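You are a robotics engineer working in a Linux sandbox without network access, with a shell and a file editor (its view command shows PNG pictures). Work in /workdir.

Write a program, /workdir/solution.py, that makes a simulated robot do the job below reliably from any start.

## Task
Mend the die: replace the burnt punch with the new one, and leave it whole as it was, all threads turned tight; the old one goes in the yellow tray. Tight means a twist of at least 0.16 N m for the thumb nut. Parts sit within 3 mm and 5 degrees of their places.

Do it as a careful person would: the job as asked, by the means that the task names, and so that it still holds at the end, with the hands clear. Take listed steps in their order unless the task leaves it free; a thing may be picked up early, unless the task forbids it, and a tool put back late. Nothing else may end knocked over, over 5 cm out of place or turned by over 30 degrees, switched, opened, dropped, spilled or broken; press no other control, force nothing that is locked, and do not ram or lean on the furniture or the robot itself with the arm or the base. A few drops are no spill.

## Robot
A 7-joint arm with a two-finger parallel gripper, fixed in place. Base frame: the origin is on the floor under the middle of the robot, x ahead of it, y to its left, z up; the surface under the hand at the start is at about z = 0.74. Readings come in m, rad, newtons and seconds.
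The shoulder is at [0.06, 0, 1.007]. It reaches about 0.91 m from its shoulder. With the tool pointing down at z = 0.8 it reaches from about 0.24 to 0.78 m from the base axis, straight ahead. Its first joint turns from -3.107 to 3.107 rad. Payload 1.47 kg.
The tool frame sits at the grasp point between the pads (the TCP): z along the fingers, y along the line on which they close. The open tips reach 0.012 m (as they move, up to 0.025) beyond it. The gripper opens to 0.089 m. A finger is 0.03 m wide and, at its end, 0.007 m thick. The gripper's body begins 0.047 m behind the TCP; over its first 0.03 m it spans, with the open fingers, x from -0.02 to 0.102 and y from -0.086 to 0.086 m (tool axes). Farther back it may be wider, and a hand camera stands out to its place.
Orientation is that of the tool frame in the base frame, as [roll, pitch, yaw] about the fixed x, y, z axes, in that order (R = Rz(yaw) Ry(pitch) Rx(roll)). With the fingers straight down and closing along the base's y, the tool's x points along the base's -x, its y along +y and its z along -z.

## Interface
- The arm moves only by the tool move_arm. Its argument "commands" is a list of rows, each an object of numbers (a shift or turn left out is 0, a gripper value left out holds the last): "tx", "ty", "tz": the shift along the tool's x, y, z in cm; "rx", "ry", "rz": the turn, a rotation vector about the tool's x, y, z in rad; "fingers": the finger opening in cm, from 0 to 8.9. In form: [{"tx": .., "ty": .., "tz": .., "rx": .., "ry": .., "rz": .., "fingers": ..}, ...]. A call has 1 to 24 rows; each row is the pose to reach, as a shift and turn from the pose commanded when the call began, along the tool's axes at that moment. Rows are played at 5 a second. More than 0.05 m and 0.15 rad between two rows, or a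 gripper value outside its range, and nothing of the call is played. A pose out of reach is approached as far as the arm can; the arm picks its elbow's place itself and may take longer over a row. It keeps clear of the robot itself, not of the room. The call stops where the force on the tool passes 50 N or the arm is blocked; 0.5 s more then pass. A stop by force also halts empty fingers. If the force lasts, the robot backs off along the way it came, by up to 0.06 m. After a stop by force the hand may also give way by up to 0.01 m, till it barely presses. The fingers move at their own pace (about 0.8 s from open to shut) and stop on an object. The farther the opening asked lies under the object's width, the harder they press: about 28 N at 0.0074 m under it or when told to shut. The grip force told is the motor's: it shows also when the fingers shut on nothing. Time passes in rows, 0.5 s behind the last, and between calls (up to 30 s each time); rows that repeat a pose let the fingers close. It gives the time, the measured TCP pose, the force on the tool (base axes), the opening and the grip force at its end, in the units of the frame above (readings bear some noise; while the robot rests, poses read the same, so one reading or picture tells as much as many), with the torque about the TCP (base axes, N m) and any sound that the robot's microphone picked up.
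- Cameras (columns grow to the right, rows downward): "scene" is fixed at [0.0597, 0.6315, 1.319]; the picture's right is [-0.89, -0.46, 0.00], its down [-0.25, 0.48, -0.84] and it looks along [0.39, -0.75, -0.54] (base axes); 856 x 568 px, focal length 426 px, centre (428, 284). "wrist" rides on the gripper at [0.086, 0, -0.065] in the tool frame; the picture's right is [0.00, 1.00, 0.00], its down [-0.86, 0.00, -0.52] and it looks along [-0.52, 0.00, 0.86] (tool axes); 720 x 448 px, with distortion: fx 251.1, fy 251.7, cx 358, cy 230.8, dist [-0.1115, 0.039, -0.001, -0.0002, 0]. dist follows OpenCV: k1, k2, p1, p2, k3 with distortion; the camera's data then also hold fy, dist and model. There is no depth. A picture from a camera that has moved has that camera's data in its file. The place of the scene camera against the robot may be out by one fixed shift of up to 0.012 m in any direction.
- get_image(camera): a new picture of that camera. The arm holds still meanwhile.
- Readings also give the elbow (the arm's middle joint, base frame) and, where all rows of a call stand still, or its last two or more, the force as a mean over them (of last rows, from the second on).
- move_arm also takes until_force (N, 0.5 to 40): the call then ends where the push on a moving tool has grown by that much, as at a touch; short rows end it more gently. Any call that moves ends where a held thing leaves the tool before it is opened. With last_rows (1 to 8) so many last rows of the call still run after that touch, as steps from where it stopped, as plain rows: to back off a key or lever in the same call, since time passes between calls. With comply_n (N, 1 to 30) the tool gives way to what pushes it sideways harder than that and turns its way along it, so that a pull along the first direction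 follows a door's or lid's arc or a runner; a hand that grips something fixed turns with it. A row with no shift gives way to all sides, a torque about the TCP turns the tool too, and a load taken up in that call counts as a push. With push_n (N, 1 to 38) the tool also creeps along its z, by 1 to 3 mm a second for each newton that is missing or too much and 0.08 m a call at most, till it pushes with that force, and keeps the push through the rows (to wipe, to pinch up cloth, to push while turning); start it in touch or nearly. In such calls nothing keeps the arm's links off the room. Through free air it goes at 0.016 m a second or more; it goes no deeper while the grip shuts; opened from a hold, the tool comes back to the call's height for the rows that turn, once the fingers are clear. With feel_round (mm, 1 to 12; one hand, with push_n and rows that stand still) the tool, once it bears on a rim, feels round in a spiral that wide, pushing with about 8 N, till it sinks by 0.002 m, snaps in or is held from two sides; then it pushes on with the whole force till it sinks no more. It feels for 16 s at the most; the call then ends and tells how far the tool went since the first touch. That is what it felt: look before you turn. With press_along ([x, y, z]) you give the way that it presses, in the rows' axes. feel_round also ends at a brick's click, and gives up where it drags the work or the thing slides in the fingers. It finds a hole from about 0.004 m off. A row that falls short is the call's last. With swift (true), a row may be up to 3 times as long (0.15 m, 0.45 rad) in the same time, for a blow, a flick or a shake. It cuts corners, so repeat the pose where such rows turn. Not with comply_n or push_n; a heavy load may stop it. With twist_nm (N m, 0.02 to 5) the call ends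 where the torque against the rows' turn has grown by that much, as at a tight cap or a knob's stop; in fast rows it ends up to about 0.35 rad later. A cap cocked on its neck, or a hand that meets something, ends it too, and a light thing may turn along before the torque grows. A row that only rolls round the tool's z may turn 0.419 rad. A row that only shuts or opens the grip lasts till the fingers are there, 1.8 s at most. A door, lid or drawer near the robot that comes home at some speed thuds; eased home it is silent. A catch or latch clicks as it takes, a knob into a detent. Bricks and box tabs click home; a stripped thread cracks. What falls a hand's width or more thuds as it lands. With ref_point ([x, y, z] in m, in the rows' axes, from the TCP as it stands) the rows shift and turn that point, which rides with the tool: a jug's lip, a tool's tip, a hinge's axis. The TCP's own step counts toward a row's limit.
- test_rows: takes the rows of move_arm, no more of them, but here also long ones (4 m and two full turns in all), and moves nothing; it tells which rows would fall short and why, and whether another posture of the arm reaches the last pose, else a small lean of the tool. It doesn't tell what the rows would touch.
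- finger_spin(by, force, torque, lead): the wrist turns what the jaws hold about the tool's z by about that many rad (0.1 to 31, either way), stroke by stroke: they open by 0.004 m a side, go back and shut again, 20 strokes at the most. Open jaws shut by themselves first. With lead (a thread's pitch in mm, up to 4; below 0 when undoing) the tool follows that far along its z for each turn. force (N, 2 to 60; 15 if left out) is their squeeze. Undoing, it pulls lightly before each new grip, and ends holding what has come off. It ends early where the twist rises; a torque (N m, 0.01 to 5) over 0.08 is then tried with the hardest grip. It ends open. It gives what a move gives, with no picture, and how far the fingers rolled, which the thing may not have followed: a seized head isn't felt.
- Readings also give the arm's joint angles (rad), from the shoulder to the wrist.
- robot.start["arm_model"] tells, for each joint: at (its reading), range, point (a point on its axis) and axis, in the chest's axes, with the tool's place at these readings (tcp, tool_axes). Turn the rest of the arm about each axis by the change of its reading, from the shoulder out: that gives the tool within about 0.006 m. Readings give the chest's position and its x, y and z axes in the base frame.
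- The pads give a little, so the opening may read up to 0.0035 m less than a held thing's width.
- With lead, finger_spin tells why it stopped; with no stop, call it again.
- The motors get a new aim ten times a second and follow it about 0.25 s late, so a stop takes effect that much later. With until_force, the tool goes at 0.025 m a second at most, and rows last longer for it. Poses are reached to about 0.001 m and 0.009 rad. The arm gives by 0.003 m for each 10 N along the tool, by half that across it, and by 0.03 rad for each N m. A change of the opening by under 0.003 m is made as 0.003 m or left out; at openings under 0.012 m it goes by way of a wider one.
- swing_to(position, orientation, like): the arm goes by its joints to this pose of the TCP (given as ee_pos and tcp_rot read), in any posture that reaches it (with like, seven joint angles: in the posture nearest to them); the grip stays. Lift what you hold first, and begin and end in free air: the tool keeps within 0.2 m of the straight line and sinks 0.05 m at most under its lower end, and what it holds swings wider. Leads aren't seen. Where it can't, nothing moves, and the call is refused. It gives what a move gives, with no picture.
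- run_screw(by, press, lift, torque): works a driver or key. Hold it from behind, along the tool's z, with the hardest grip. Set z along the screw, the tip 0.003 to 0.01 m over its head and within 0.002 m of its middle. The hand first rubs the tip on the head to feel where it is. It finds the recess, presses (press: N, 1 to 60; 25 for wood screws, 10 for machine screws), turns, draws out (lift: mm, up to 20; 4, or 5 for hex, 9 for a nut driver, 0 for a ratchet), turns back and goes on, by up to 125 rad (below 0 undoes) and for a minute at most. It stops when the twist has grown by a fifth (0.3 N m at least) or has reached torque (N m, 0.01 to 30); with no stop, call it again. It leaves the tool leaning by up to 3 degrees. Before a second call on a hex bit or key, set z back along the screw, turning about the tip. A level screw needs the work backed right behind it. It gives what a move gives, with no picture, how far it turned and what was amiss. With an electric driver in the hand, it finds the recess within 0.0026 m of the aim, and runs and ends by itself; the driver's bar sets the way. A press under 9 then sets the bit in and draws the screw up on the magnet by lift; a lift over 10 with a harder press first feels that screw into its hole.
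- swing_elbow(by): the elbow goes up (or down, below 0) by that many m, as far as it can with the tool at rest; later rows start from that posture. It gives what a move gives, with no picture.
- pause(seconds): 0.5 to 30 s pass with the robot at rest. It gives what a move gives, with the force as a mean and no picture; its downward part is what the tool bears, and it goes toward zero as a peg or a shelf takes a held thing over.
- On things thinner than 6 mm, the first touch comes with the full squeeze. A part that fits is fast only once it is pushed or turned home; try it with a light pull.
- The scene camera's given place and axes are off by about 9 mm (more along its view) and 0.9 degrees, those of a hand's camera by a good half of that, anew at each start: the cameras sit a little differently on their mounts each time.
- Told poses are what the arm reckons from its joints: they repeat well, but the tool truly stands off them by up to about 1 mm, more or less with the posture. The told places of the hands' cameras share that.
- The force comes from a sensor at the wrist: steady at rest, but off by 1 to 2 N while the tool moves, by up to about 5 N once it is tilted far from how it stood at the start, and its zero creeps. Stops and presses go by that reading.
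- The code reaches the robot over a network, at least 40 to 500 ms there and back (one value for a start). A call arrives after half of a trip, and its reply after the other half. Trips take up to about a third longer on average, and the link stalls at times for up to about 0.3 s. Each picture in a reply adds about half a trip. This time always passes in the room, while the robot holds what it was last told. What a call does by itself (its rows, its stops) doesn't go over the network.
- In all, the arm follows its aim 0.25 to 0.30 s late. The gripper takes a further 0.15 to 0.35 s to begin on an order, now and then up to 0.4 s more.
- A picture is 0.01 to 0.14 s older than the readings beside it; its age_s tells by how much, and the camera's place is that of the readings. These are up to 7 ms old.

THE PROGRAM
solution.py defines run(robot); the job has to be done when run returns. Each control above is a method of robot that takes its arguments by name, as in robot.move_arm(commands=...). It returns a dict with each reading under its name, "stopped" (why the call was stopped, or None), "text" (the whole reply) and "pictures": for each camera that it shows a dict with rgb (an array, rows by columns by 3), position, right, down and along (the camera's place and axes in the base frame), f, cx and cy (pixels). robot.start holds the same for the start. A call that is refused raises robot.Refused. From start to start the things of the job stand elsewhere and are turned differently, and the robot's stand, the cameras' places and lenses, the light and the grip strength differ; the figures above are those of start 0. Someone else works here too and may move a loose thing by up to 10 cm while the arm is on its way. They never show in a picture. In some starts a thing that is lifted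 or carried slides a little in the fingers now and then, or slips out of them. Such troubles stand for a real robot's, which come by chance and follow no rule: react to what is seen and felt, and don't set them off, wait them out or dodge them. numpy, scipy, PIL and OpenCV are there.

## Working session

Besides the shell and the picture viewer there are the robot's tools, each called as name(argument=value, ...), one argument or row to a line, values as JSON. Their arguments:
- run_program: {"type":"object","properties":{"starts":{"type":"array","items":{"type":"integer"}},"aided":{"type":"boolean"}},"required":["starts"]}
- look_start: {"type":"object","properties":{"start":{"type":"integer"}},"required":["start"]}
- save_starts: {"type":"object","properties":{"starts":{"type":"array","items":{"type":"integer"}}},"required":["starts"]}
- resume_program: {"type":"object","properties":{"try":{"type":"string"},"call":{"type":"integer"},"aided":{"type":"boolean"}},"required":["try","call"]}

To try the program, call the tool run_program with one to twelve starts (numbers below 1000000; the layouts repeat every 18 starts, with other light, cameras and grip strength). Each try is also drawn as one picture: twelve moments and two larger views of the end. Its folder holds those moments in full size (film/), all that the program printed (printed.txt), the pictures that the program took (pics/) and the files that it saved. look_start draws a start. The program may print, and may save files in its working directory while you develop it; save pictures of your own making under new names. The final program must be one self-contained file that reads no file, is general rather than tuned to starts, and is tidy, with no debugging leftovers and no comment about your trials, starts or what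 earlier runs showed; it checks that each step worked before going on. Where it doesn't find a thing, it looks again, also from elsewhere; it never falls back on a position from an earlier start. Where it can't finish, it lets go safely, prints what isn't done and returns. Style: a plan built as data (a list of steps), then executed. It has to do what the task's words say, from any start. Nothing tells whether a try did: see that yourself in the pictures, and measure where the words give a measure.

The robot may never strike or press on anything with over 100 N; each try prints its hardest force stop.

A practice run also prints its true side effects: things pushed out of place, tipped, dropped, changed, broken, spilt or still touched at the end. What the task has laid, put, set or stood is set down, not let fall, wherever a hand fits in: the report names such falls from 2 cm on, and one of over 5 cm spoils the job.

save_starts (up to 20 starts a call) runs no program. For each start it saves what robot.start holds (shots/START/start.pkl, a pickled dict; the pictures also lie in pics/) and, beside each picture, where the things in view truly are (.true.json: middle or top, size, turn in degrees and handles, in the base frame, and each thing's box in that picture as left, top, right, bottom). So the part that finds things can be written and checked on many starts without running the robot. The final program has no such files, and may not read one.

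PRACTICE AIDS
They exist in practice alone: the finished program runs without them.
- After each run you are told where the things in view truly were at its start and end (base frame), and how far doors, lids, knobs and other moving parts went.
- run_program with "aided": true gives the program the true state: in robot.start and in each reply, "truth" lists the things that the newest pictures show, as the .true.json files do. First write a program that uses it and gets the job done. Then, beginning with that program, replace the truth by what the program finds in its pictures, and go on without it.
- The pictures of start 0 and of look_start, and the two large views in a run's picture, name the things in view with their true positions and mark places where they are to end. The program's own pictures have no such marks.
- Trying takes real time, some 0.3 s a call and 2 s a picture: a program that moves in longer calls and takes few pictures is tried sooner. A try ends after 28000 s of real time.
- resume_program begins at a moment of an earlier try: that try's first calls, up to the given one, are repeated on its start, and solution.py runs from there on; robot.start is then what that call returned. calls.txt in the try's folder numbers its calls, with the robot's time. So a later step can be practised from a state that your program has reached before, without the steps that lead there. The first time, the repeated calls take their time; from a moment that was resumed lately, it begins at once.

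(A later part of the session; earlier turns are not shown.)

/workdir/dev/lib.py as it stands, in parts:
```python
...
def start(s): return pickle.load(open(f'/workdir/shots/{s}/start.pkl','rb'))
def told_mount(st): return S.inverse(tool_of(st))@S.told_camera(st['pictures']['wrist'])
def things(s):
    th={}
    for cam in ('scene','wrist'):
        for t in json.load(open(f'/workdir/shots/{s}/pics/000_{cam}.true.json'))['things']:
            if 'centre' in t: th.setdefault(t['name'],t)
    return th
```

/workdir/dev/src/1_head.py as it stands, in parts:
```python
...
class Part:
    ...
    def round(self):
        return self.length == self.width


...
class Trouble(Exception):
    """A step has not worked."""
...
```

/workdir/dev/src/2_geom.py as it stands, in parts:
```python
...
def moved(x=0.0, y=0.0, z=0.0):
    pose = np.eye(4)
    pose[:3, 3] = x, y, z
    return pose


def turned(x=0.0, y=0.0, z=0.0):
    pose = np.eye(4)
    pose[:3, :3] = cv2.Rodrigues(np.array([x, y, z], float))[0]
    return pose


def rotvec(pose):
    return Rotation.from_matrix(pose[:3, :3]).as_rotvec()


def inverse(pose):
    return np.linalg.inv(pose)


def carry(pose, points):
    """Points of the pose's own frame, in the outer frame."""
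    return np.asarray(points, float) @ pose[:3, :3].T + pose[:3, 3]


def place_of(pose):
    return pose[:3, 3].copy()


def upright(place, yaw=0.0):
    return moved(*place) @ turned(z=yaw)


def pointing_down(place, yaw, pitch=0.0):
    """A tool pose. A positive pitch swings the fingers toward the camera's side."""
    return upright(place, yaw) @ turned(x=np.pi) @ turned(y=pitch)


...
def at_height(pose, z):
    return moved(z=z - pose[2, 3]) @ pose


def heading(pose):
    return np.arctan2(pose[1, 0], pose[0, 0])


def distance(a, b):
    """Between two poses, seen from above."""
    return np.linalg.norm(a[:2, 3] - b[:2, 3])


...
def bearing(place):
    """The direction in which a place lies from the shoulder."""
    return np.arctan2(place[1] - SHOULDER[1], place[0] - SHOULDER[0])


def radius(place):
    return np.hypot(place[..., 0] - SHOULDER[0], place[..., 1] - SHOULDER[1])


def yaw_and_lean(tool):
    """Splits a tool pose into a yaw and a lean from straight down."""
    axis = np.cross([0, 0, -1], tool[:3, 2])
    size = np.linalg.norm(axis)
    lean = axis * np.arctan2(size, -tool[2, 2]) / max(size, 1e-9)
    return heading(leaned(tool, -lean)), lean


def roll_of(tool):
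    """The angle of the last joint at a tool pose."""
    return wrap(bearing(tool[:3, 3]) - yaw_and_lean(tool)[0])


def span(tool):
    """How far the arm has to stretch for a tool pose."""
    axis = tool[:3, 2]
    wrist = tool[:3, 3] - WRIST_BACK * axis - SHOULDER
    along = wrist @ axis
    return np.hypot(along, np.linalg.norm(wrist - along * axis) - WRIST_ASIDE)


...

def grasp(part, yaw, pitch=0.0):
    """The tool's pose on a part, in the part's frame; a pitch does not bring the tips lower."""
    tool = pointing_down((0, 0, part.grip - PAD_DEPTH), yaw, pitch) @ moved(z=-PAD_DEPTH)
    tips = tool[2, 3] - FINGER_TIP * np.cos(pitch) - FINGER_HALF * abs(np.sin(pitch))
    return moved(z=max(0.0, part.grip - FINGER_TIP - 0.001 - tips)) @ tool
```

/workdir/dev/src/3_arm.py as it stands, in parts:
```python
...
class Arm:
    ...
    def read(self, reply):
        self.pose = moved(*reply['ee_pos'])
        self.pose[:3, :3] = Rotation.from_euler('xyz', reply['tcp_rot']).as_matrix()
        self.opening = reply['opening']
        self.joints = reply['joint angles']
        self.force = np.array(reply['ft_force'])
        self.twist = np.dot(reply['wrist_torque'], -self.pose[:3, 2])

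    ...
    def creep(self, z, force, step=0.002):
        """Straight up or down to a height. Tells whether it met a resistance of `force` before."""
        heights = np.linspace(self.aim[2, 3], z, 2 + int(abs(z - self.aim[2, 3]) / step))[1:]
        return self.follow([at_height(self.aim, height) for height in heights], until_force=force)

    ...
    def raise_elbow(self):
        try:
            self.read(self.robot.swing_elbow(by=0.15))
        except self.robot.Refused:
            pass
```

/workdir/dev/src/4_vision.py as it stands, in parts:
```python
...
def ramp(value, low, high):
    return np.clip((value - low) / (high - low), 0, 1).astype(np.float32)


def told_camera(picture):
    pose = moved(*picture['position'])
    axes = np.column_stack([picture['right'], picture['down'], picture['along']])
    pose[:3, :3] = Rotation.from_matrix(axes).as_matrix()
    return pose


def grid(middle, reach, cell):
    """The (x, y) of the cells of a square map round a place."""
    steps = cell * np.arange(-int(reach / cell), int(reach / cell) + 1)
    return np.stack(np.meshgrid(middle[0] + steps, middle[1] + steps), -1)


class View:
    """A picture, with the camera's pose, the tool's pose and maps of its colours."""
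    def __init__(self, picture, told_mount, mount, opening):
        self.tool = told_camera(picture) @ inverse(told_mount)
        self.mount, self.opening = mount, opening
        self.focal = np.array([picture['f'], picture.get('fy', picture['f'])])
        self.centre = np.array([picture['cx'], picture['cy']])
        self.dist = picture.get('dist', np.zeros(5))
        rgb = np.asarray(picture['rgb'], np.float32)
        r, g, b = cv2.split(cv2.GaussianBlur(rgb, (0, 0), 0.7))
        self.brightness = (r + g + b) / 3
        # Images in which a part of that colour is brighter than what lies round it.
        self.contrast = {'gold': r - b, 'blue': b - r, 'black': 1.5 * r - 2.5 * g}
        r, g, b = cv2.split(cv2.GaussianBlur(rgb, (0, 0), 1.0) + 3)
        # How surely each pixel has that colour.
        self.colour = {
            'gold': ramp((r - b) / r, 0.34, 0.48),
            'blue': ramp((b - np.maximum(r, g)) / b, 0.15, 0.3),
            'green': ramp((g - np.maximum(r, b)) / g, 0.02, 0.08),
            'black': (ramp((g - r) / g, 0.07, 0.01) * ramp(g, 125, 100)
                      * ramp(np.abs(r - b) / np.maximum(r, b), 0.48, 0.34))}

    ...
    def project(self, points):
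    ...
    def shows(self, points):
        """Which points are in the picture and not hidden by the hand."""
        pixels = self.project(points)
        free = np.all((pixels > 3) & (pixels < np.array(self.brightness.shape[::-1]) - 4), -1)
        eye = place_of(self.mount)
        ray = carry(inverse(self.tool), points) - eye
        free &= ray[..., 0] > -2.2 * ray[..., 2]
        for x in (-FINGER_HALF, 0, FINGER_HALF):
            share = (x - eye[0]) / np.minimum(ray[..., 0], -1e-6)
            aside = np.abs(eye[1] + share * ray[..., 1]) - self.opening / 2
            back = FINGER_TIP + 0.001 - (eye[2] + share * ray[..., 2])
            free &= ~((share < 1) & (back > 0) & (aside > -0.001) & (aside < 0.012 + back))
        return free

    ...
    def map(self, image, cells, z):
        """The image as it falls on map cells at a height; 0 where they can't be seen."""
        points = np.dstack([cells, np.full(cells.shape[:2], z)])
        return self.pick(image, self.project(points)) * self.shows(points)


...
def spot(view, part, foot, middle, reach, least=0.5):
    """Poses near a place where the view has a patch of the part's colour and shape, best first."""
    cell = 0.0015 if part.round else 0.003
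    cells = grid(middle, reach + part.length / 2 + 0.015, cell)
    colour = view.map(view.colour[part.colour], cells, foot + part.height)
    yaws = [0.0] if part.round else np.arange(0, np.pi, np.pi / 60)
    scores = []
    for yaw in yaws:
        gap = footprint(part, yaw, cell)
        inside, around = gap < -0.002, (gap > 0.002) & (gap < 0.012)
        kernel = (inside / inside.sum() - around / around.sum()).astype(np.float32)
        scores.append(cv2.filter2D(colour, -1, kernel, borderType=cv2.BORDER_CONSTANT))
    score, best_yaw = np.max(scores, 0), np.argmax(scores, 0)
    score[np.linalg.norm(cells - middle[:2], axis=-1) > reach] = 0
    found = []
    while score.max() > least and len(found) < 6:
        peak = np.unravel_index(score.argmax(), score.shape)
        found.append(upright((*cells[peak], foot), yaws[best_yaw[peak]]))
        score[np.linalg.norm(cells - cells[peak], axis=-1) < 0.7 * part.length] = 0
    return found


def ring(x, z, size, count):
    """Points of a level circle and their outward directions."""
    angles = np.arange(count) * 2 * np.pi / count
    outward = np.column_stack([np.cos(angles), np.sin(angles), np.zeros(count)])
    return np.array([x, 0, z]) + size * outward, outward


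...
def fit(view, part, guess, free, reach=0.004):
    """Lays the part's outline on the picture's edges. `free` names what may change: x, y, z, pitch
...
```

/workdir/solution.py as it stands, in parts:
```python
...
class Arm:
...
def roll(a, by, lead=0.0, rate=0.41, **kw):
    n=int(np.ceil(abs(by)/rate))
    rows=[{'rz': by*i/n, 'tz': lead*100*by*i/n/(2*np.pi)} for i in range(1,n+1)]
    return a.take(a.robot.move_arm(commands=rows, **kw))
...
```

View /workdir/v/t1.png

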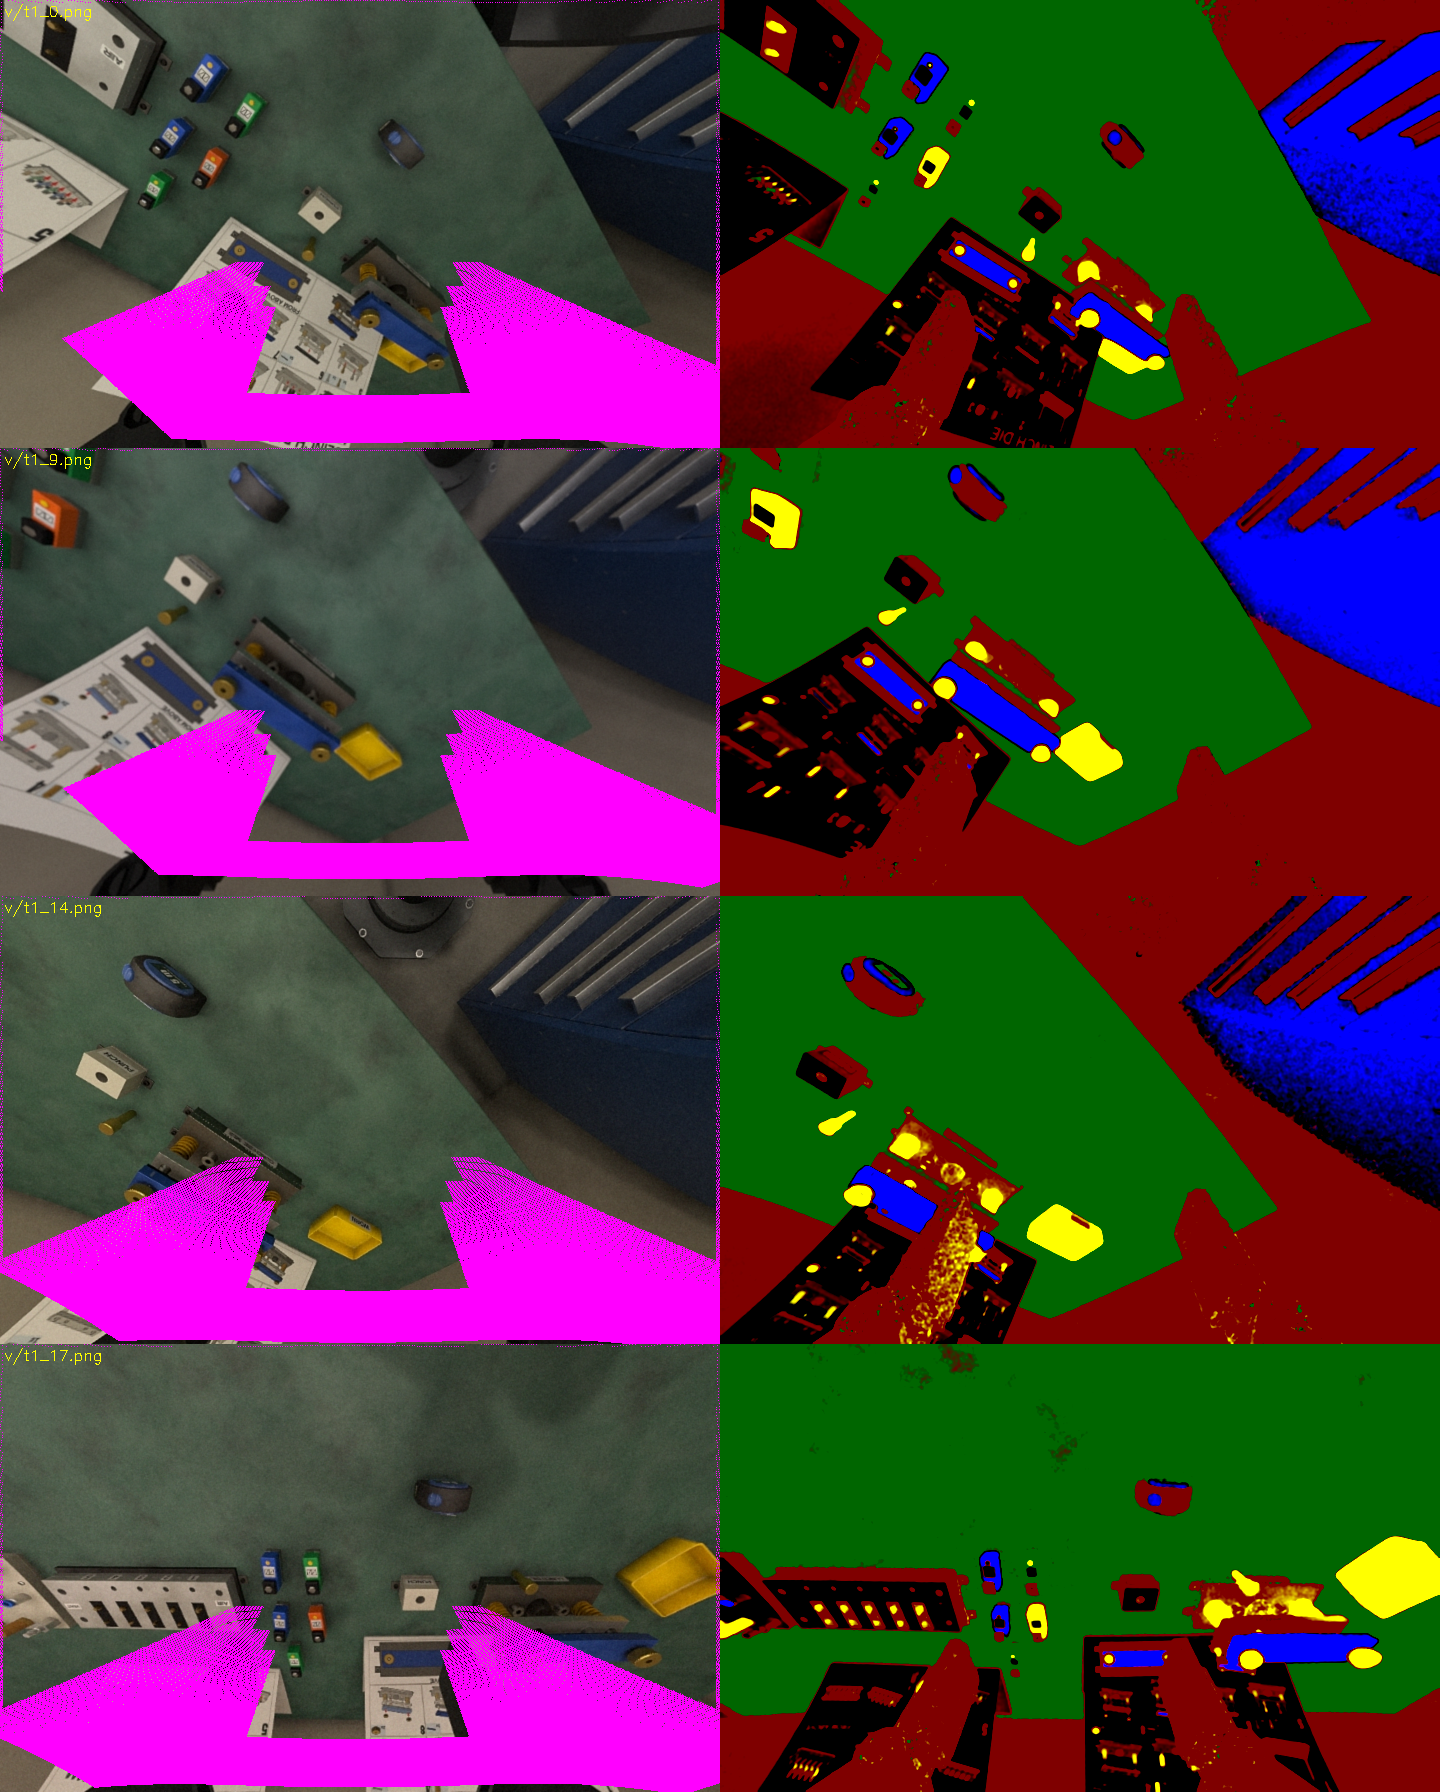

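```bash
cd /workdir/dev/src; python - <<'E'
import re
s=open('4_vision.py').read()
s=s.replace("'gold': ramp((r - b) / r, 0.34, 0.48),","'gold': ramp((r - b) / r, 0.36, 0.5) * ramp(r - b, 12, 20),")
s=s.replace("'green': ramp((g - np.maximum(r, b)) / g, 0.02, 0.08),","'green': ramp((g - np.maximum(r, b)) / g, 0.0, 0.06) * ramp(g - r, 55, 45),")
s=s.replace("back = FINGER_TIP + 0.001 - (eye","back = finger_tip(self.opening) + 0.001 - (eye")
s=s.replace("(aside < 0.012 + back)","(aside < 0.012 + 0.3 * back)")
s=s.replace("cell = 0.0015 if part.round else 0.003","cell = 0.0015 if part.round else max(0.003, reach / 100)")
s=s.replace("np.pi / 60","np.pi / 45")
open('4_vision.py','w').write(s)
s=open('2_geom.py').read()
s=s.replace('''def grasp(part''','''def finger_tip(opening):
    """How far the tips stand out beyond the TCP; the fingers swing on links."""
    return np.sqrt(0.055 ** 2 - (opening / 2 - 0.009) ** 2) - 0.030


def grasp(part''')
open('2_geom.py','w').write(s)
E
cat > 5_job.py <<'E'
# ---------------------------------------------------------------- the job

def hand_points(opening):
    """Points on the underside of the hand, in the tool's frame."""
    points = [(x, y, -0.047) for x in np.linspace(-0.02, 0.102, 9) for y in np.linspace(-0.086, 0.086, 11)]
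    points += list(ring(0, -0.077, 0.045, 16)[0])
    for z, thickness in ((finger_tip(opening), 0.008), (0.0, 0.014), (-0.015, 0.025), (-0.03, 0.04)):
        points += [(x, side * (opening / 2 + y), z)
                   for x in (-FINGER_HALF, 0, FINGER_HALF) for side in (-1, 1) for y in (0, thickness)]
    return np.array(points)


class Floor:
    """A map of the bench from one view: how far each cell is from anything that is not bare bench."""
    CELL = 0.003

    def __init__(self, view, middle, reach, z):
        self.cells = grid(middle, reach, self.CELL)
        green = cv2.blur(view.map(view.colour['green'], self.cells, z), (3, 3))
        self.bare = np.pad(green[1:-1, 1:-1] > 0.4, 1)

    def claim(self, pose, length, width, bare=False):
        local = carry(inverse(pose), np.dstack([self.cells, np.zeros(self.bare.shape)]))
        self.bare[(np.abs(local[..., 0]) < length / 2) & (np.abs(local[..., 1]) < width / 2)] = bare

    def room(self):
        """A function that gives the free room round points."""
        free = self.CELL * cv2.distanceTransform(self.bare.astype(np.uint8), cv2.DIST_L2, 5)

        def room_at(points):
            index = np.rint((points[..., :2] - self.cells[0, 0]) / self.CELL).astype(int)
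            index = np.clip(index, 0, len(free) - 1)
            return free[index[..., 1], index[..., 0]]
        return room_at


class Job:
    """What is known of the bench, and the steps of the job."""

    def __init__(self, robot):
        self.robot, self.arm = robot, Arm(robot)
        self.told_mount = inverse(self.arm.pose) @ told_camera(robot.start['pictures']['wrist'])
        self.mount = self.told_mount
        self.bench = BENCH
        self.die = None         # on the bench under the die's middle; x along it, y toward the robot
        self.socket = None      # the burnt punch's place along the die
        self.in_hand = None     # the held part's pose in the tool's frame
        self.lying = {}         # where things were last seen or put, by (part, side)
        self.stack = HOME[PLATE] + PLATE.height

    # ------------------------------------------------------------ looking

    def look(self, picture=None):
        picture = picture or self.robot.get_image(camera='wrist')['pictures']['wrist']
        return View(picture, self.told_mount, self.mount, self.arm.opening)

    def look_down(self, place, height=0.21, yaw=None):
        """A view with the camera over a place, the TCP at a height over the bench."""
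        yaw = bearing(place) if yaw is None else yaw
        self.travel(pointing_down((place[0], place[1], self.bench + height), yaw) @ moved(x=-CAMERA_OUT),
                    fingers=0.07)
        return self.look()

    def in_die(self, along, height):
        return self.die @ moved(x=along, z=height)

    def along_die(self):
        """The two yaws that lay the tool's x along the die."""
        return heading(self.die), heading(self.die) + np.pi

    def nuts_seen(self, view, middle, reach):
        """The two thumb nuts on a blue plate near a place, or None."""
        for plate in spot(view, PLATE, self.bench + HOME[PLATE], middle, reach, 0.4):
            nuts = [spot(view, NUT, self.bench + HOME[NUT], carry(plate, (side * POST, 0, 0)), 0.03)
                    for side in (-1, 1)]
            if all(nuts) and abs(distance(nuts[0][0], nuts[1][0]) - 2 * POST) < 0.015:
                return [place_of(found[0]) for found in nuts]
        return None

    def set_die(self, nuts):
        middle, way = (nuts[0] + nuts[1]) / 2, nuts[1] - nuts[0]
        yaw = np.arctan2(way[1], way[0])
        if np.sin(yaw - bearing(middle)) < 0:
            yaw += np.pi
        self.die = upright((middle[0], middle[1], self.bench), yaw)

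    def find_die(self):
        """Looks over whatever resembles the blue plate, then over the whole bench."""
        view = self.look(self.robot.start['pictures']['wrist'])
        hints = [place_of(pose) for pose in spot(view, PLATE, self.bench + HOME[PLATE], SHOULDER + (0.45, 0, 0), 0.6, 0.15)]
        places = [place for place in hints if 0.4 < radius(place) < 0.8][:2]
        places += [SHOULDER + 0.6 * np.array([np.cos(way), np.sin(way), 0]) for way in (0, -0.6, 0.6, -1.2, 1.2)]
        for place in places:
            nuts = self.nuts_seen(self.look_down(place, 0.32), place, 0.3)
            if nuts:
                self.arm.raise_elbow()
                return self.set_die(nuts)
        raise Trouble('the die was not found')

    def feel_height(self):
        """Touches the middle of the top plate with the shut fingers."""
        top = HOME[PLATE] + PLATE.height
        tool = pointing_down(place_of(self.in_die(0, top + FINGER_TIP + 0.015)), self.along_die()[0])
        self.travel(tool, fingers=0.018)
        if not self.arm.creep(tool[2, 3] - 0.035, force=4):
            raise Trouble('the top plate was not felt')
        self.bench = self.arm.pose[2, 3] - finger_tip(self.arm.opening) - top
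        self.die = at_height(self.die, self.bench)

    def calibrate(self):
        """Sights the nuts from several sides and solves for the camera's mount and their places."""
        sightings = []
        along, across = heading(self.die), heading(self.die) - np.pi / 2
        for offset, height, yaw in ((POST, 0.20, along), (0.03, 0.27, along), (0, 0.21, across), (POST, 0.21, across),
                                    (-POST, 0.21, across), (-0.03, 0.27, along + np.pi), (-POST, 0.20, along + np.pi)):
            view = self.look_down(place_of(self.in_die(offset, 0)), height, yaw)
            for index, side in enumerate((-1, 1)):
                for guess in spot(view, NUT, self.bench + HOME[NUT], place_of(self.in_die(side * POST, 0)), 0.03)[:1]:
                    nut, met = fit(view, NUT, guess, 'x y z')
                    if met > 0.6:
                        top = carry(nut, (0, 0, NUT.height))
                        sightings.append((view, index, view.project(top), np.linalg.norm(top - place_of(view.camera))))
        if min(sum(index == k for _, index, _, _ in sightings) for k in (0, 1)) < 4:
            raise Trouble('the thumb nuts were not seen well enough')

        def unpack(values):
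            mount = self.told_mount @ moved(*values[:3]) @ turned(*values[3:6])
            return mount, [carry(self.in_die(side * POST, HOME[NUT] + NUT.height), (*shift, 0))
                           for side, shift in ((-1, values[6:8]), (1, values[8:]))]

        def misses(values):
            mount, nuts = unpack(values)
            result = [values[:3] / 0.03, values[3:6] / 0.05]
            for view, index, pixel, depth in sightings:
                view.mount = mount
                result.append((view.project(nuts[index]) - pixel) * depth / view.focal / 0.001)
            return np.concatenate(result)

        solved = least_squares(misses, np.zeros(10), loss='soft_l1', f_scale=0.5, x_scale=0.01)
        self.mount, nuts = unpack(solved.x)
        note('calib', np.round(solved.x * 1000, 1), 'res', np.round(solved.fun[6:], 1), 'n', len(sightings), np.round(nuts, 4).tolist(), 'gap', np.linalg.norm(nuts[1] - nuts[0]))
        if np.median(np.abs(solved.fun[6:])) > 1 or abs(np.linalg.norm(nuts[1] - nuts[0]) - 2 * POST) > 0.004:
            raise Trouble('the camera could not be calibrated')
        self.set_die(nuts)

    def confirm(self, view, part, guess):
        """The part's exact pose if the view shows it clearly at the guess, else None."""
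        pose, met = fit(view, part, guess, 'x y' if part.round else 'x y yaw')
        note('   confirm', part.name, np.round(place_of(pose), 4), 'met %.2f' % met)
        if part is NEW_PUNCH:
            face = view.map(view.colour['gold'] * view.brightness, grid(place_of(pose), 0.006, 0.001),
                            pose[2, 3] + part.height)
            if face.min() <= 0.5 * np.median(face):
                return None
        return pose if met > 0.65 else None

    def lookouts(self, place):
        """Places to look from: over where a thing should be, round that, then all round the die."""
        places = [] if place is None else [place] + list(place + ring(0, 0, 0.09, 3)[0])
        places += [carry(self.die, (x, y, 0)) for x, y in ((-0.18, 0.04), (0, 0.11), (0.2, 0.04), (0, -0.08),
                                                           (-0.15, 0.2), (0.15, 0.2))]
        return [place for place in places if 0.3 < radius(place) < 0.9]

    def find(self, part, side=0):
        """Finds a part that stands on the bench. Gives its pose and a view from over it."""
        last = self.lying.get((part, side))
        rejected = []
        for lookout in self.lookouts(None if last is None else place_of(last)):
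            view = self.look_down(lookout)
            guesses = spot(view, part, self.bench, lookout, 0.2, 0.45)
            if last is not None:
                guesses.sort(key=lambda guess: distance(guess, last))
            for guess in guesses:
                x, y, _ = carry(inverse(self.die), place_of(guess))
                if (abs(x) < 0.11 and abs(y) < 0.04) or any(distance(guess, other) < 0.015 for other in rejected):
                    continue
                close = view
                if np.linalg.norm((place_of(guess) - lookout)[:2]) > 0.04:
                    close = self.look_down(place_of(guess))
                for guess in spot(close, part, self.bench, place_of(guess), 0.03, 0.45)[:1]:
                    pose = self.confirm(close, part, guess)
                    if pose is not None:
                        self.lying[part, side] = pose
                        return pose, close
                rejected.append(guess)
        raise Trouble(f'the {part.name} was not found')

    def find_burnt_punch(self):
        """The darker of the two punch heads."""
        view = self.look_down(place_of(self.die))
        shade = [np.median(view.map(view.brightness, grid(place_of(self.in_die(side * SOCKET, 0)), 0.005, 0.001),
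                                    self.bench + HOME[OLD_PUNCH] + OLD_PUNCH.height)) for side in (-1, 1)]
        note('shade', shade)
        if min(shade) > 0.75 * max(shade):
            raise Trouble('the burnt punch could not be told from the sound one')
        self.socket = SOCKET * (-1, 1)[int(np.argmin(shade))]

    # ------------------------------------------------------------ choosing poses

    def gap_to_die(self, points):
        """The least distance of points from the die as it now stands."""
        local = np.abs(carry(inverse(self.die), points))
        boxes = ((0, 0.108, 0.024, self.stack), (POST, 0.012, 0.012, DIE_TOP), (0, 0.125, 0.04, 0.03))
        return min(np.linalg.norm(np.maximum(np.abs(local - (x, 0, 0)) - half, 0), axis=1).min()
                   for x, *half in boxes)

    def awkwardness(self, tool, opening, room=None):
        """How poor a tool pose on the bench is: out of reach, close to the die or to other things."""
        points = carry(tool, hand_points(opening))
        cost = 1000 * max(0, span(moved(z=0.02) @ tool) - SPAN) + 0.05 * abs(roll_of(tool))
        cost += 100 * (abs(roll_of(tool)) > MAX_ROLL) + 200 * max(0, 0.018 - self.gap_to_die(points))
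        if room:
            cost += 100 * np.mean(np.maximum(0, 0.015 - room(points[points[:, 2] < self.bench + 0.065])))
        return cost

    def free_place(self, part, side):
        """A bare place in front of the die. Room is left for the parts that come off later."""
        view = self.look_down(carry(self.die, (0.05, 0.12, 0)), 0.30)
        floor = Floor(view, carry(self.die, (0.05, 0.2, 0)), 0.36, self.bench)
        spots = carry(self.die, [(x, y, 0) for x in np.arange(-0.2, 0.32, 0.01) for y in np.arange(0.135, 0.34, 0.005)])
        wishes = (((PLATE, 0), (0, 0.15)), ((BAR, 0), (0, 0.24)), ((NUT, -1), (0.17, 0.16)), ((NUT, 1), (0.17, 0.24)))
        for (other, other_side), wish in wishes:
            if (other, other_side) in self.lying and (other, other_side) != (part, side):
                continue
            spine = np.outer(np.linspace(-0.5, 0.5, 9) * (other.length - other.width), self.die[:3, 0])
            room = floor.room()(spots[:, None] + spine).min(1) - other.width / 2
            room[(radius(spots) < 0.29) | (radius(spots) > 0.66)] = 0
            best = np.argmax(np.minimum(room, 0.045) - 0.08 * np.linalg.norm(spots - carry(self.die, (*wish, 0)), axis=1))
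            pose = upright(spots[best], heading(self.die))
            if (other, other_side) == (part, side):
                note('park', part.name, np.round(carry(inverse(self.die), spots[best]), 3), 'room %.3f' % room[best])
                if room[best] < 0.02:
                    raise Trouble(f'there is no room for the {part.name}')
                return pose
            floor.claim(pose, other.length, other.width)

    def tray_poses(self, tray, in_hand):
        """Tool poses that stand a punch, so held, in the tray."""
        return [upright(carry(tray, (x, y, TRAY_FLOOR)), yaw) @ inverse(in_hand)
                for x, y in ((0, 0), (-0.025, 0), (0.025, 0), (0, -0.012), (0, 0.012))
                for yaw in bearing(place_of(tray)) + np.arange(-4, 5) * 0.3]

    def tray_cost(self, tray, tool, in_hand):
        return self.awkwardness(tool, 0.04) + 10 * distance(tool @ in_hand, tray)

    # ------------------------------------------------------------ handling

    def travel(self, goal, fingers=None):
        """Up to where everything clears the die, across, and down to the goal."""
        arm = self.arm
        clear = self.bench + DIE_TOP + 0.012 + (arm.held.grip + 0.003 if arm.held else FINGER_TIP)
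        if arm.aim[2, 3] < clear - 0.003:
            arm.go(at_height(arm.aim, clear))
        arm.go(at_height(goal, max(clear, goal[2, 3])), fingers)
        if goal[2, 3] < clear:
            arm.go(goal)

    def close_on(self, part, pose):
        """Lowers the open fingers round a part that lies at `pose` under them, and grips it."""
        self.arm.fingers(0)
        if abs(self.arm.opening - part.width) > 0.003:
            self.arm.fingers(part.width + 0.018)
            raise Trouble(f'the fingers did not close on the {part.name}')
        self.arm.held, self.in_hand = part, inverse(self.arm.aim) @ pose

    def lower_to(self, tool, part):
        self.arm.go(at_height(tool, self.arm.aim[2, 3]))
        if self.arm.creep(tool[2, 3], force=5, step=0.004):
            raise Trouble(f'the fingers met something on the way to the {part.name}')

    def let_go(self):
        part, self.arm.held = self.arm.held, None
        self.arm.fingers(part.width + 0.014)

    def take_from_die(self, part, along, hold):
        """Draws a part, held by `hold`, straight up off its posts or out of its socket."""
        pose = self.in_die(along, HOME[part])
        tool = pose @ hold
        self.travel(moved(z=0.03) @ tool, fingers=part.width + 0.016)
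        self.lower_to(tool, part)
        self.close_on(part, pose)
        self.check_grip('taken')
        if self.arm.creep(self.arm.aim[2, 3] + 0.042, force=20, step=0.005):
            self.arm.creep(tool[2, 3], force=20)
            self.let_go()
            raise Trouble(f'the {part.name} is stuck')
        self.check_grip('lifted')

    def take_from_bench(self, part, side, holds):
        """Finds a part and picks it up by the handiest of `holds` (yaw is free on round parts)."""
        pose, view = self.find(part, side)
        opening = part.width + 0.02
        floor = Floor(view, place_of(pose), 0.16, self.bench)
        floor.claim(pose, 1.3 * part.length, 1.3 * part.width, bare=True)
        room = floor.room()
        yaws = np.arange(24) * np.pi / 12 if part.round else (0, np.pi)
        cost, hold = min(((extra + self.awkwardness(pose @ grasp(part, yaw, pitch), opening, room), grasp(part, yaw, pitch))
                          for pitch, extra in holds for yaw in yaws), key=lambda option: option[0])
        note('take', part.name, 'cost %.2f roll %.2f lean' % (cost, roll_of(pose @ hold)), np.round(yaw_and_lean(pose @ hold)[1], 2))
        self.travel(moved(z=0.04) @ pose @ hold, fingers=opening)
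        view = self.look()
        for guess in spot(view, part, self.bench, place_of(pose), 0.015, 0.35)[:1]:
            seen = self.confirm(view, part, upright(place_of(guess), heading(pose)) if part.round else pose)
            if seen is not None and distance(seen, pose) < 0.006:
                break
        else:
            raise Trouble(f'the {part.name} is not where it was')
        self.lower_to(upright(place_of(seen), heading(pose) if part.round else heading(seen)) @ hold, part)
        self.close_on(part, seen)
        self.check_grip('taken')
        self.arm.go(moved(z=0.03) @ self.arm.aim, step=0.01)
        self.check_grip('lifted')

    def check_grip(self, tag=''):
        """Measures how the held part sits in the fingers."""
        part = self.arm.held
        view = self.look()
        guess = view.tool @ self.in_hand
        guess = guess @ turned(z=heading(inverse(guess) @ view.tool)) if part.round else guess
        pose, met = fit(view, part, guess, 'x y z pitch')
        off = inverse(guess) @ pose
        note('   grip', tag, part.name, np.round(place_of(off) * 1000, 1), np.round(np.degrees(rotvec(off)[1]), 1), 'met %.2f' % met, 'op', self.arm.opening)

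    def set_down(self, tool):
        """Lowers the held part till the ground bears it, and lets go."""
        self.travel(moved(z=0.03) @ tool)
        self.check_grip('down')
        self.arm.creep(tool[2, 3] + 0.008, force=4, step=0.004) or self.arm.creep(tool[2, 3] - 0.012, force=4)
        note('   set down at %.1f mm' % ((self.arm.pose[2, 3] - tool[2, 3]) * 1000))
        self.let_go()
        self.arm.go(moved(z=0.035) @ self.arm.aim, step=0.02)

    def park(self, part, side, pose):
        yaws = (0, np.pi) if not part.round else np.arange(12) * np.pi / 6
        self.set_down(min((pose @ turned(z=yaw) @ inverse(self.in_hand) for yaw in yaws),
                          key=lambda tool: self.awkwardness(tool, part.width + 0.014)
                          + 0.1 * abs(roll_of(tool) - roll_of(self.arm.aim)) + abs(np.sin(heading(tool) - heading(self.die)))))
        self.lying[part, side] = pose

    def put_in_die(self, tool, drop):
        """Lowers the held part into its place from `drop` above."""
        part = self.arm.held
        self.travel(moved(z=drop + 0.006) @ tool)
        self.check_grip('die')
        self.arm.creep(tool[2, 3] - 0.004, force=8)
        note('   home at %.1f mm' % ((self.arm.pose[2, 3] - tool[2, 3]) * 1000), np.round((place_of(self.arm.pose) - place_of(tool)) * 1000, 1))
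        if self.arm.pose[2, 3] > tool[2, 3] + 0.003:
            raise Trouble(f'the {part.name} did not go home')
        self.let_go()
        self.arm.go(moved(z=0.035) @ self.arm.aim, step=0.02)

    # ------------------------------------------------------------ the nuts

    def nut_hold(self, side):
        """The nut's home, turned to face outward, and the pitch with which the arm reaches over it."""
        place = place_of(self.in_die(side * POST, HOME[NUT]))
        home = upright(place, bearing(place))
        for pitch in np.arange(0, 0.2, 0.005):
            if span(moved(z=0.016) @ home @ grasp(NUT, 0, pitch)) <= SPAN:
                return home, pitch
        raise Trouble('a thumb nut is out of reach')

    def nut_is_fast(self):
        """A light pull on the gripped nut."""
        return self.arm.creep(self.arm.aim[2, 3] + 0.005, force=4, step=0.001)

    def remove_nut(self, side):
        arm = self.arm
        berth = self.free_place(NUT, side)
        home, pitch = self.nut_hold(side)
        seat = home @ grasp(NUT, 0, pitch)
        tool = seat @ turned(z=MAX_ROLL)
        self.travel(moved(z=0.03) @ tool, fingers=0.046)
        self.lower_to(tool, NUT)
        rise = 0.0
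        for stroke in range(14):
            self.close_on(NUT, moved(z=rise) @ home)
            if stroke == 0: self.check_grip('on stud')
            rise += 2 * MAX_ROLL * THREAD_LEAD
            arm.roll(-2 * MAX_ROLL, place_of(seat) + (0, 0, rise))
            if not self.nut_is_fast():
                break
            arm.held = None
            arm.fingers(0.040)
            arm.roll(2 * MAX_ROLL, place_of(seat) + (0, 0, rise))
        else:
            raise Trouble('a thumb nut does not come off')
        note('strokes', stroke + 1, 'pitch', pitch, arm.joints)
        self.in_hand = inverse(grasp(NUT, 0))
        self.check_grip('lifted')
        self.park(NUT, side, berth)

    def refit_nut(self, side):
        arm = self.arm
        home, pitch = self.nut_hold(side)
        self.take_from_bench(NUT, side, [(pitch, 0)])
        seat = home @ grasp(NUT, 0, pitch)
        rise = STUD_TOP - HOME[NUT]
        self.travel(moved(z=rise + 0.006) @ seat)
        self.check_grip('die')
        if not arm.creep(seat[2, 3] + rise - 0.004, force=4, step=0.001):
            raise Trouble('the stud was not felt')
        note('   stud at %.1f' % ((arm.pose[2, 3] - seat[2, 3]) * 1000), np.round((place_of(arm.pose) - place_of(seat)) * 1000, 1))
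        rise = arm.pose[2, 3] - seat[2, 3] - 0.0005
        turn, total = MAX_ROLL, 0
        for stroke in range(14):
            rise = max(0, rise - turn * THREAD_LEAD)
            start = arm.joints[6]
            seated = arm.roll(turn, place_of(seat) + (0, 0, rise), twist_nm=0.1)
            total += arm.joints[6] - start
            if seated:
                break
            if stroke == 0 and not self.nut_is_fast():
                raise Trouble('the thread did not take')
            arm.held = None
            arm.fingers(0.040)
            turn = 2 * MAX_ROLL
            arm.roll(-turn, place_of(seat) + (0, 0, rise))
            self.close_on(NUT, moved(z=rise) @ home)
        note('ran down %.1f rad, rise %.1f' % (total, rise * 1000), 'twist', arm.twist)
        arm.held = None
        arm.fingers(0.040)
        arm.go(seat @ turned(z=-0.6))
        zero = arm.twist
        self.close_on(NUT, home)
        for _ in range(12):
            arm.roll(0.12, place_of(seat), rate=0.04)
            note('   twist %.2f' % (arm.twist - zero))
            if arm.twist - zero > TIGHT:
                break
        else:
            raise Trouble('a thumb nut does not get tight')
        self.let_go()
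        arm.go(moved(z=0.035) @ arm.aim, step=0.02)
        del self.lying[NUT, side]

    # ------------------------------------------------------------ the plates and the punches

    def remove_plate(self, part):
        berth = self.free_place(part, 0)
        self.take_from_die(part, 0, min((grasp(part, yaw) for yaw in (0, np.pi)), key=lambda hold: abs(roll_of(self.die @ hold))))
        self.stack = HOME[part]
        self.park(part, 0, berth)

    def refit_plate(self, part):
        self.take_from_bench(part, 0, [(0, 0)])
        tools = [self.in_die(0, HOME[part]) @ turned(z=yaw) @ inverse(self.in_hand) for yaw in (0, np.pi)]
        self.put_in_die(min(tools, key=lambda tool: abs(roll_of(tool) - roll_of(self.arm.aim))), STUD_TOP - HOME[part])
        self.stack = HOME[part] + part.height
        del self.lying[part, 0]

    def socket_hold(self, part, pitch):
        """The hold on a punch in the socket, the camera toward the die's middle if the arm can."""
        inward = np.pi * (self.socket > 0)
        for yaw in (inward, inward + np.pi):
            tool = self.in_die(self.socket, HOME[part]) @ grasp(part, yaw, pitch)
            if span(moved(z=0.048) @ tool) <= SPAN + 0.002 and abs(roll_of(tool)) < MAX_ROLL:
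                return grasp(part, yaw, pitch)
        return None

    def discard_old_punch(self):
        tray, _ = self.find(TRAY)
        options = []
        for pitch in np.arange(0, 0.46, 0.05):
            hold = self.socket_hold(OLD_PUNCH, pitch)
            if hold is not None:
                cost = min(self.tray_cost(tray, tool, inverse(hold)) for tool in self.tray_poses(tray, inverse(hold)))
                options.append((cost + 2 * pitch, pitch, hold))
        cost, pitch, hold = min(options, key=lambda option: option[0])
        note('old punch pitch', pitch, 'cost %.2f' % cost)
        self.take_from_die(OLD_PUNCH, self.socket, hold)
        tool = min(self.tray_poses(tray, self.in_hand), key=lambda tool: self.tray_cost(tray, tool, self.in_hand))
        self.set_down(tool)

    def fit_new_punch(self):
        pitches = [pitch for pitch in np.arange(-0.2, 0.41, 0.05) if self.socket_hold(NEW_PUNCH, pitch) is not None]
        self.take_from_bench(NEW_PUNCH, 0, [(pitch, 2 * abs(pitch)) for pitch in pitches])
        pitch = np.arcsin(self.in_hand[0, 2])
        self.put_in_die(self.in_die(self.socket, HOME[NEW_PUNCH]) @ self.socket_hold(NEW_PUNCH, pitch), PUNCH_PLATE_TOP - HOME[NEW_PUNCH])

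    def withdraw(self):
        self.look_down(carry(self.die, (0.05, 0.08, 0)), 0.32)


PLAN = [
    ('find the die', Job.find_die),
    ('feel its height', Job.feel_height),
    ('calibrate the camera', Job.calibrate),
    ('find the new punch', Job.find, NEW_PUNCH),
    ('take off the first thumb nut', Job.remove_nut, -1),
    ('take off the second thumb nut', Job.remove_nut, 1),
    ('take off the top plate', Job.remove_plate, PLATE),
    ('take off the backing bar', Job.remove_plate, BAR),
    ('find the burnt punch', Job.find_burnt_punch),
    ('put the burnt punch in the tray', Job.discard_old_punch),
    ('put the new punch in', Job.fit_new_punch),
    ('put the backing bar back', Job.refit_plate, BAR),
    ('put the top plate back', Job.refit_plate, PLATE),
    ('screw the first thumb nut tight', Job.refit_nut, -1),
    ('screw the second thumb nut tight', Job.refit_nut, 1),
    ('withdraw', Job.withdraw),
]


def run(robot):
    job = Job(robot)
    for number, (name, action, *arguments) in enumerate(PLAN):
        note('==', name)
        try:
            action(job, *arguments)
        except Trouble as trouble:
            print(f'{trouble}; not done: ' + ', '.join(step[0] for step in PLAN[number:]))
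            job.look()
            return
    print('The die is mended.')
E
cat > /workdir/dev/hook.py <<'E'


# ======== development hook (not part of the final program)
import pickle as _pickle, time as _time
_LOG = []
_STATE = {'t': 0.0}
def note(*a):
    print('[%4.0f #%d]' % (_STATE['t'], len(_LOG)), *a, flush=True)
class _Spy:
    def __init__(self, robot):
        self._r = robot; self.start = robot.start; self.Refused = robot.Refused
        self._keep('start', {}, robot.start)
    def _keep(self, name, kw, r):
        k = {a: b for a, b in r.items() if a != 'pictures'}
        k['pictures'] = {c: {a: (b if a != 'rgb' else cv2.imencode('.png', b)[1]) for a, b in p.items()} for c, p in (r.get('pictures') or {}).items() if c == 'wrist'}
        _LOG.append((name, kw, k))
        _STATE['t'] = r.get('time', _STATE['t'])
        if r.get('stopped') and not any(w in str(r['stopped']) for w in ('grew', 'grown')): note('STOP', r['stopped'])
    def __getattr__(self, name):
        f = getattr(self._r, name)
        def call(**kw):
            r = f(**kw); self._keep(name, kw, r); return r
        return call
_run = run
def run(robot):
    t = _time.time()
    try:
        _run(_Spy(robot))
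    finally:
        _pickle.dump(_LOG, open('log.pkl', 'wb'))
        note('real time %.0f' % (_time.time() - t))
E
cat > /workdir/dev/build.sh <<'E'
#!/bin/bash
cd /workdir; cat dev/src/*.py > solution.py; [ -n "$1" ] && echo "$1" >> solution.py; cat dev/hook.py >> solution.py; python -m py_compile solution.py && wc -l solution.py
E
chmod +x /workdir/dev/build.sh; /workdir/dev/build.sh "PLAN = PLAN[:4] + [('tray', Job.find, TRAY), ('park', Job.free_place, NUT, -1)]"
```

```text
1024 solution.py
```

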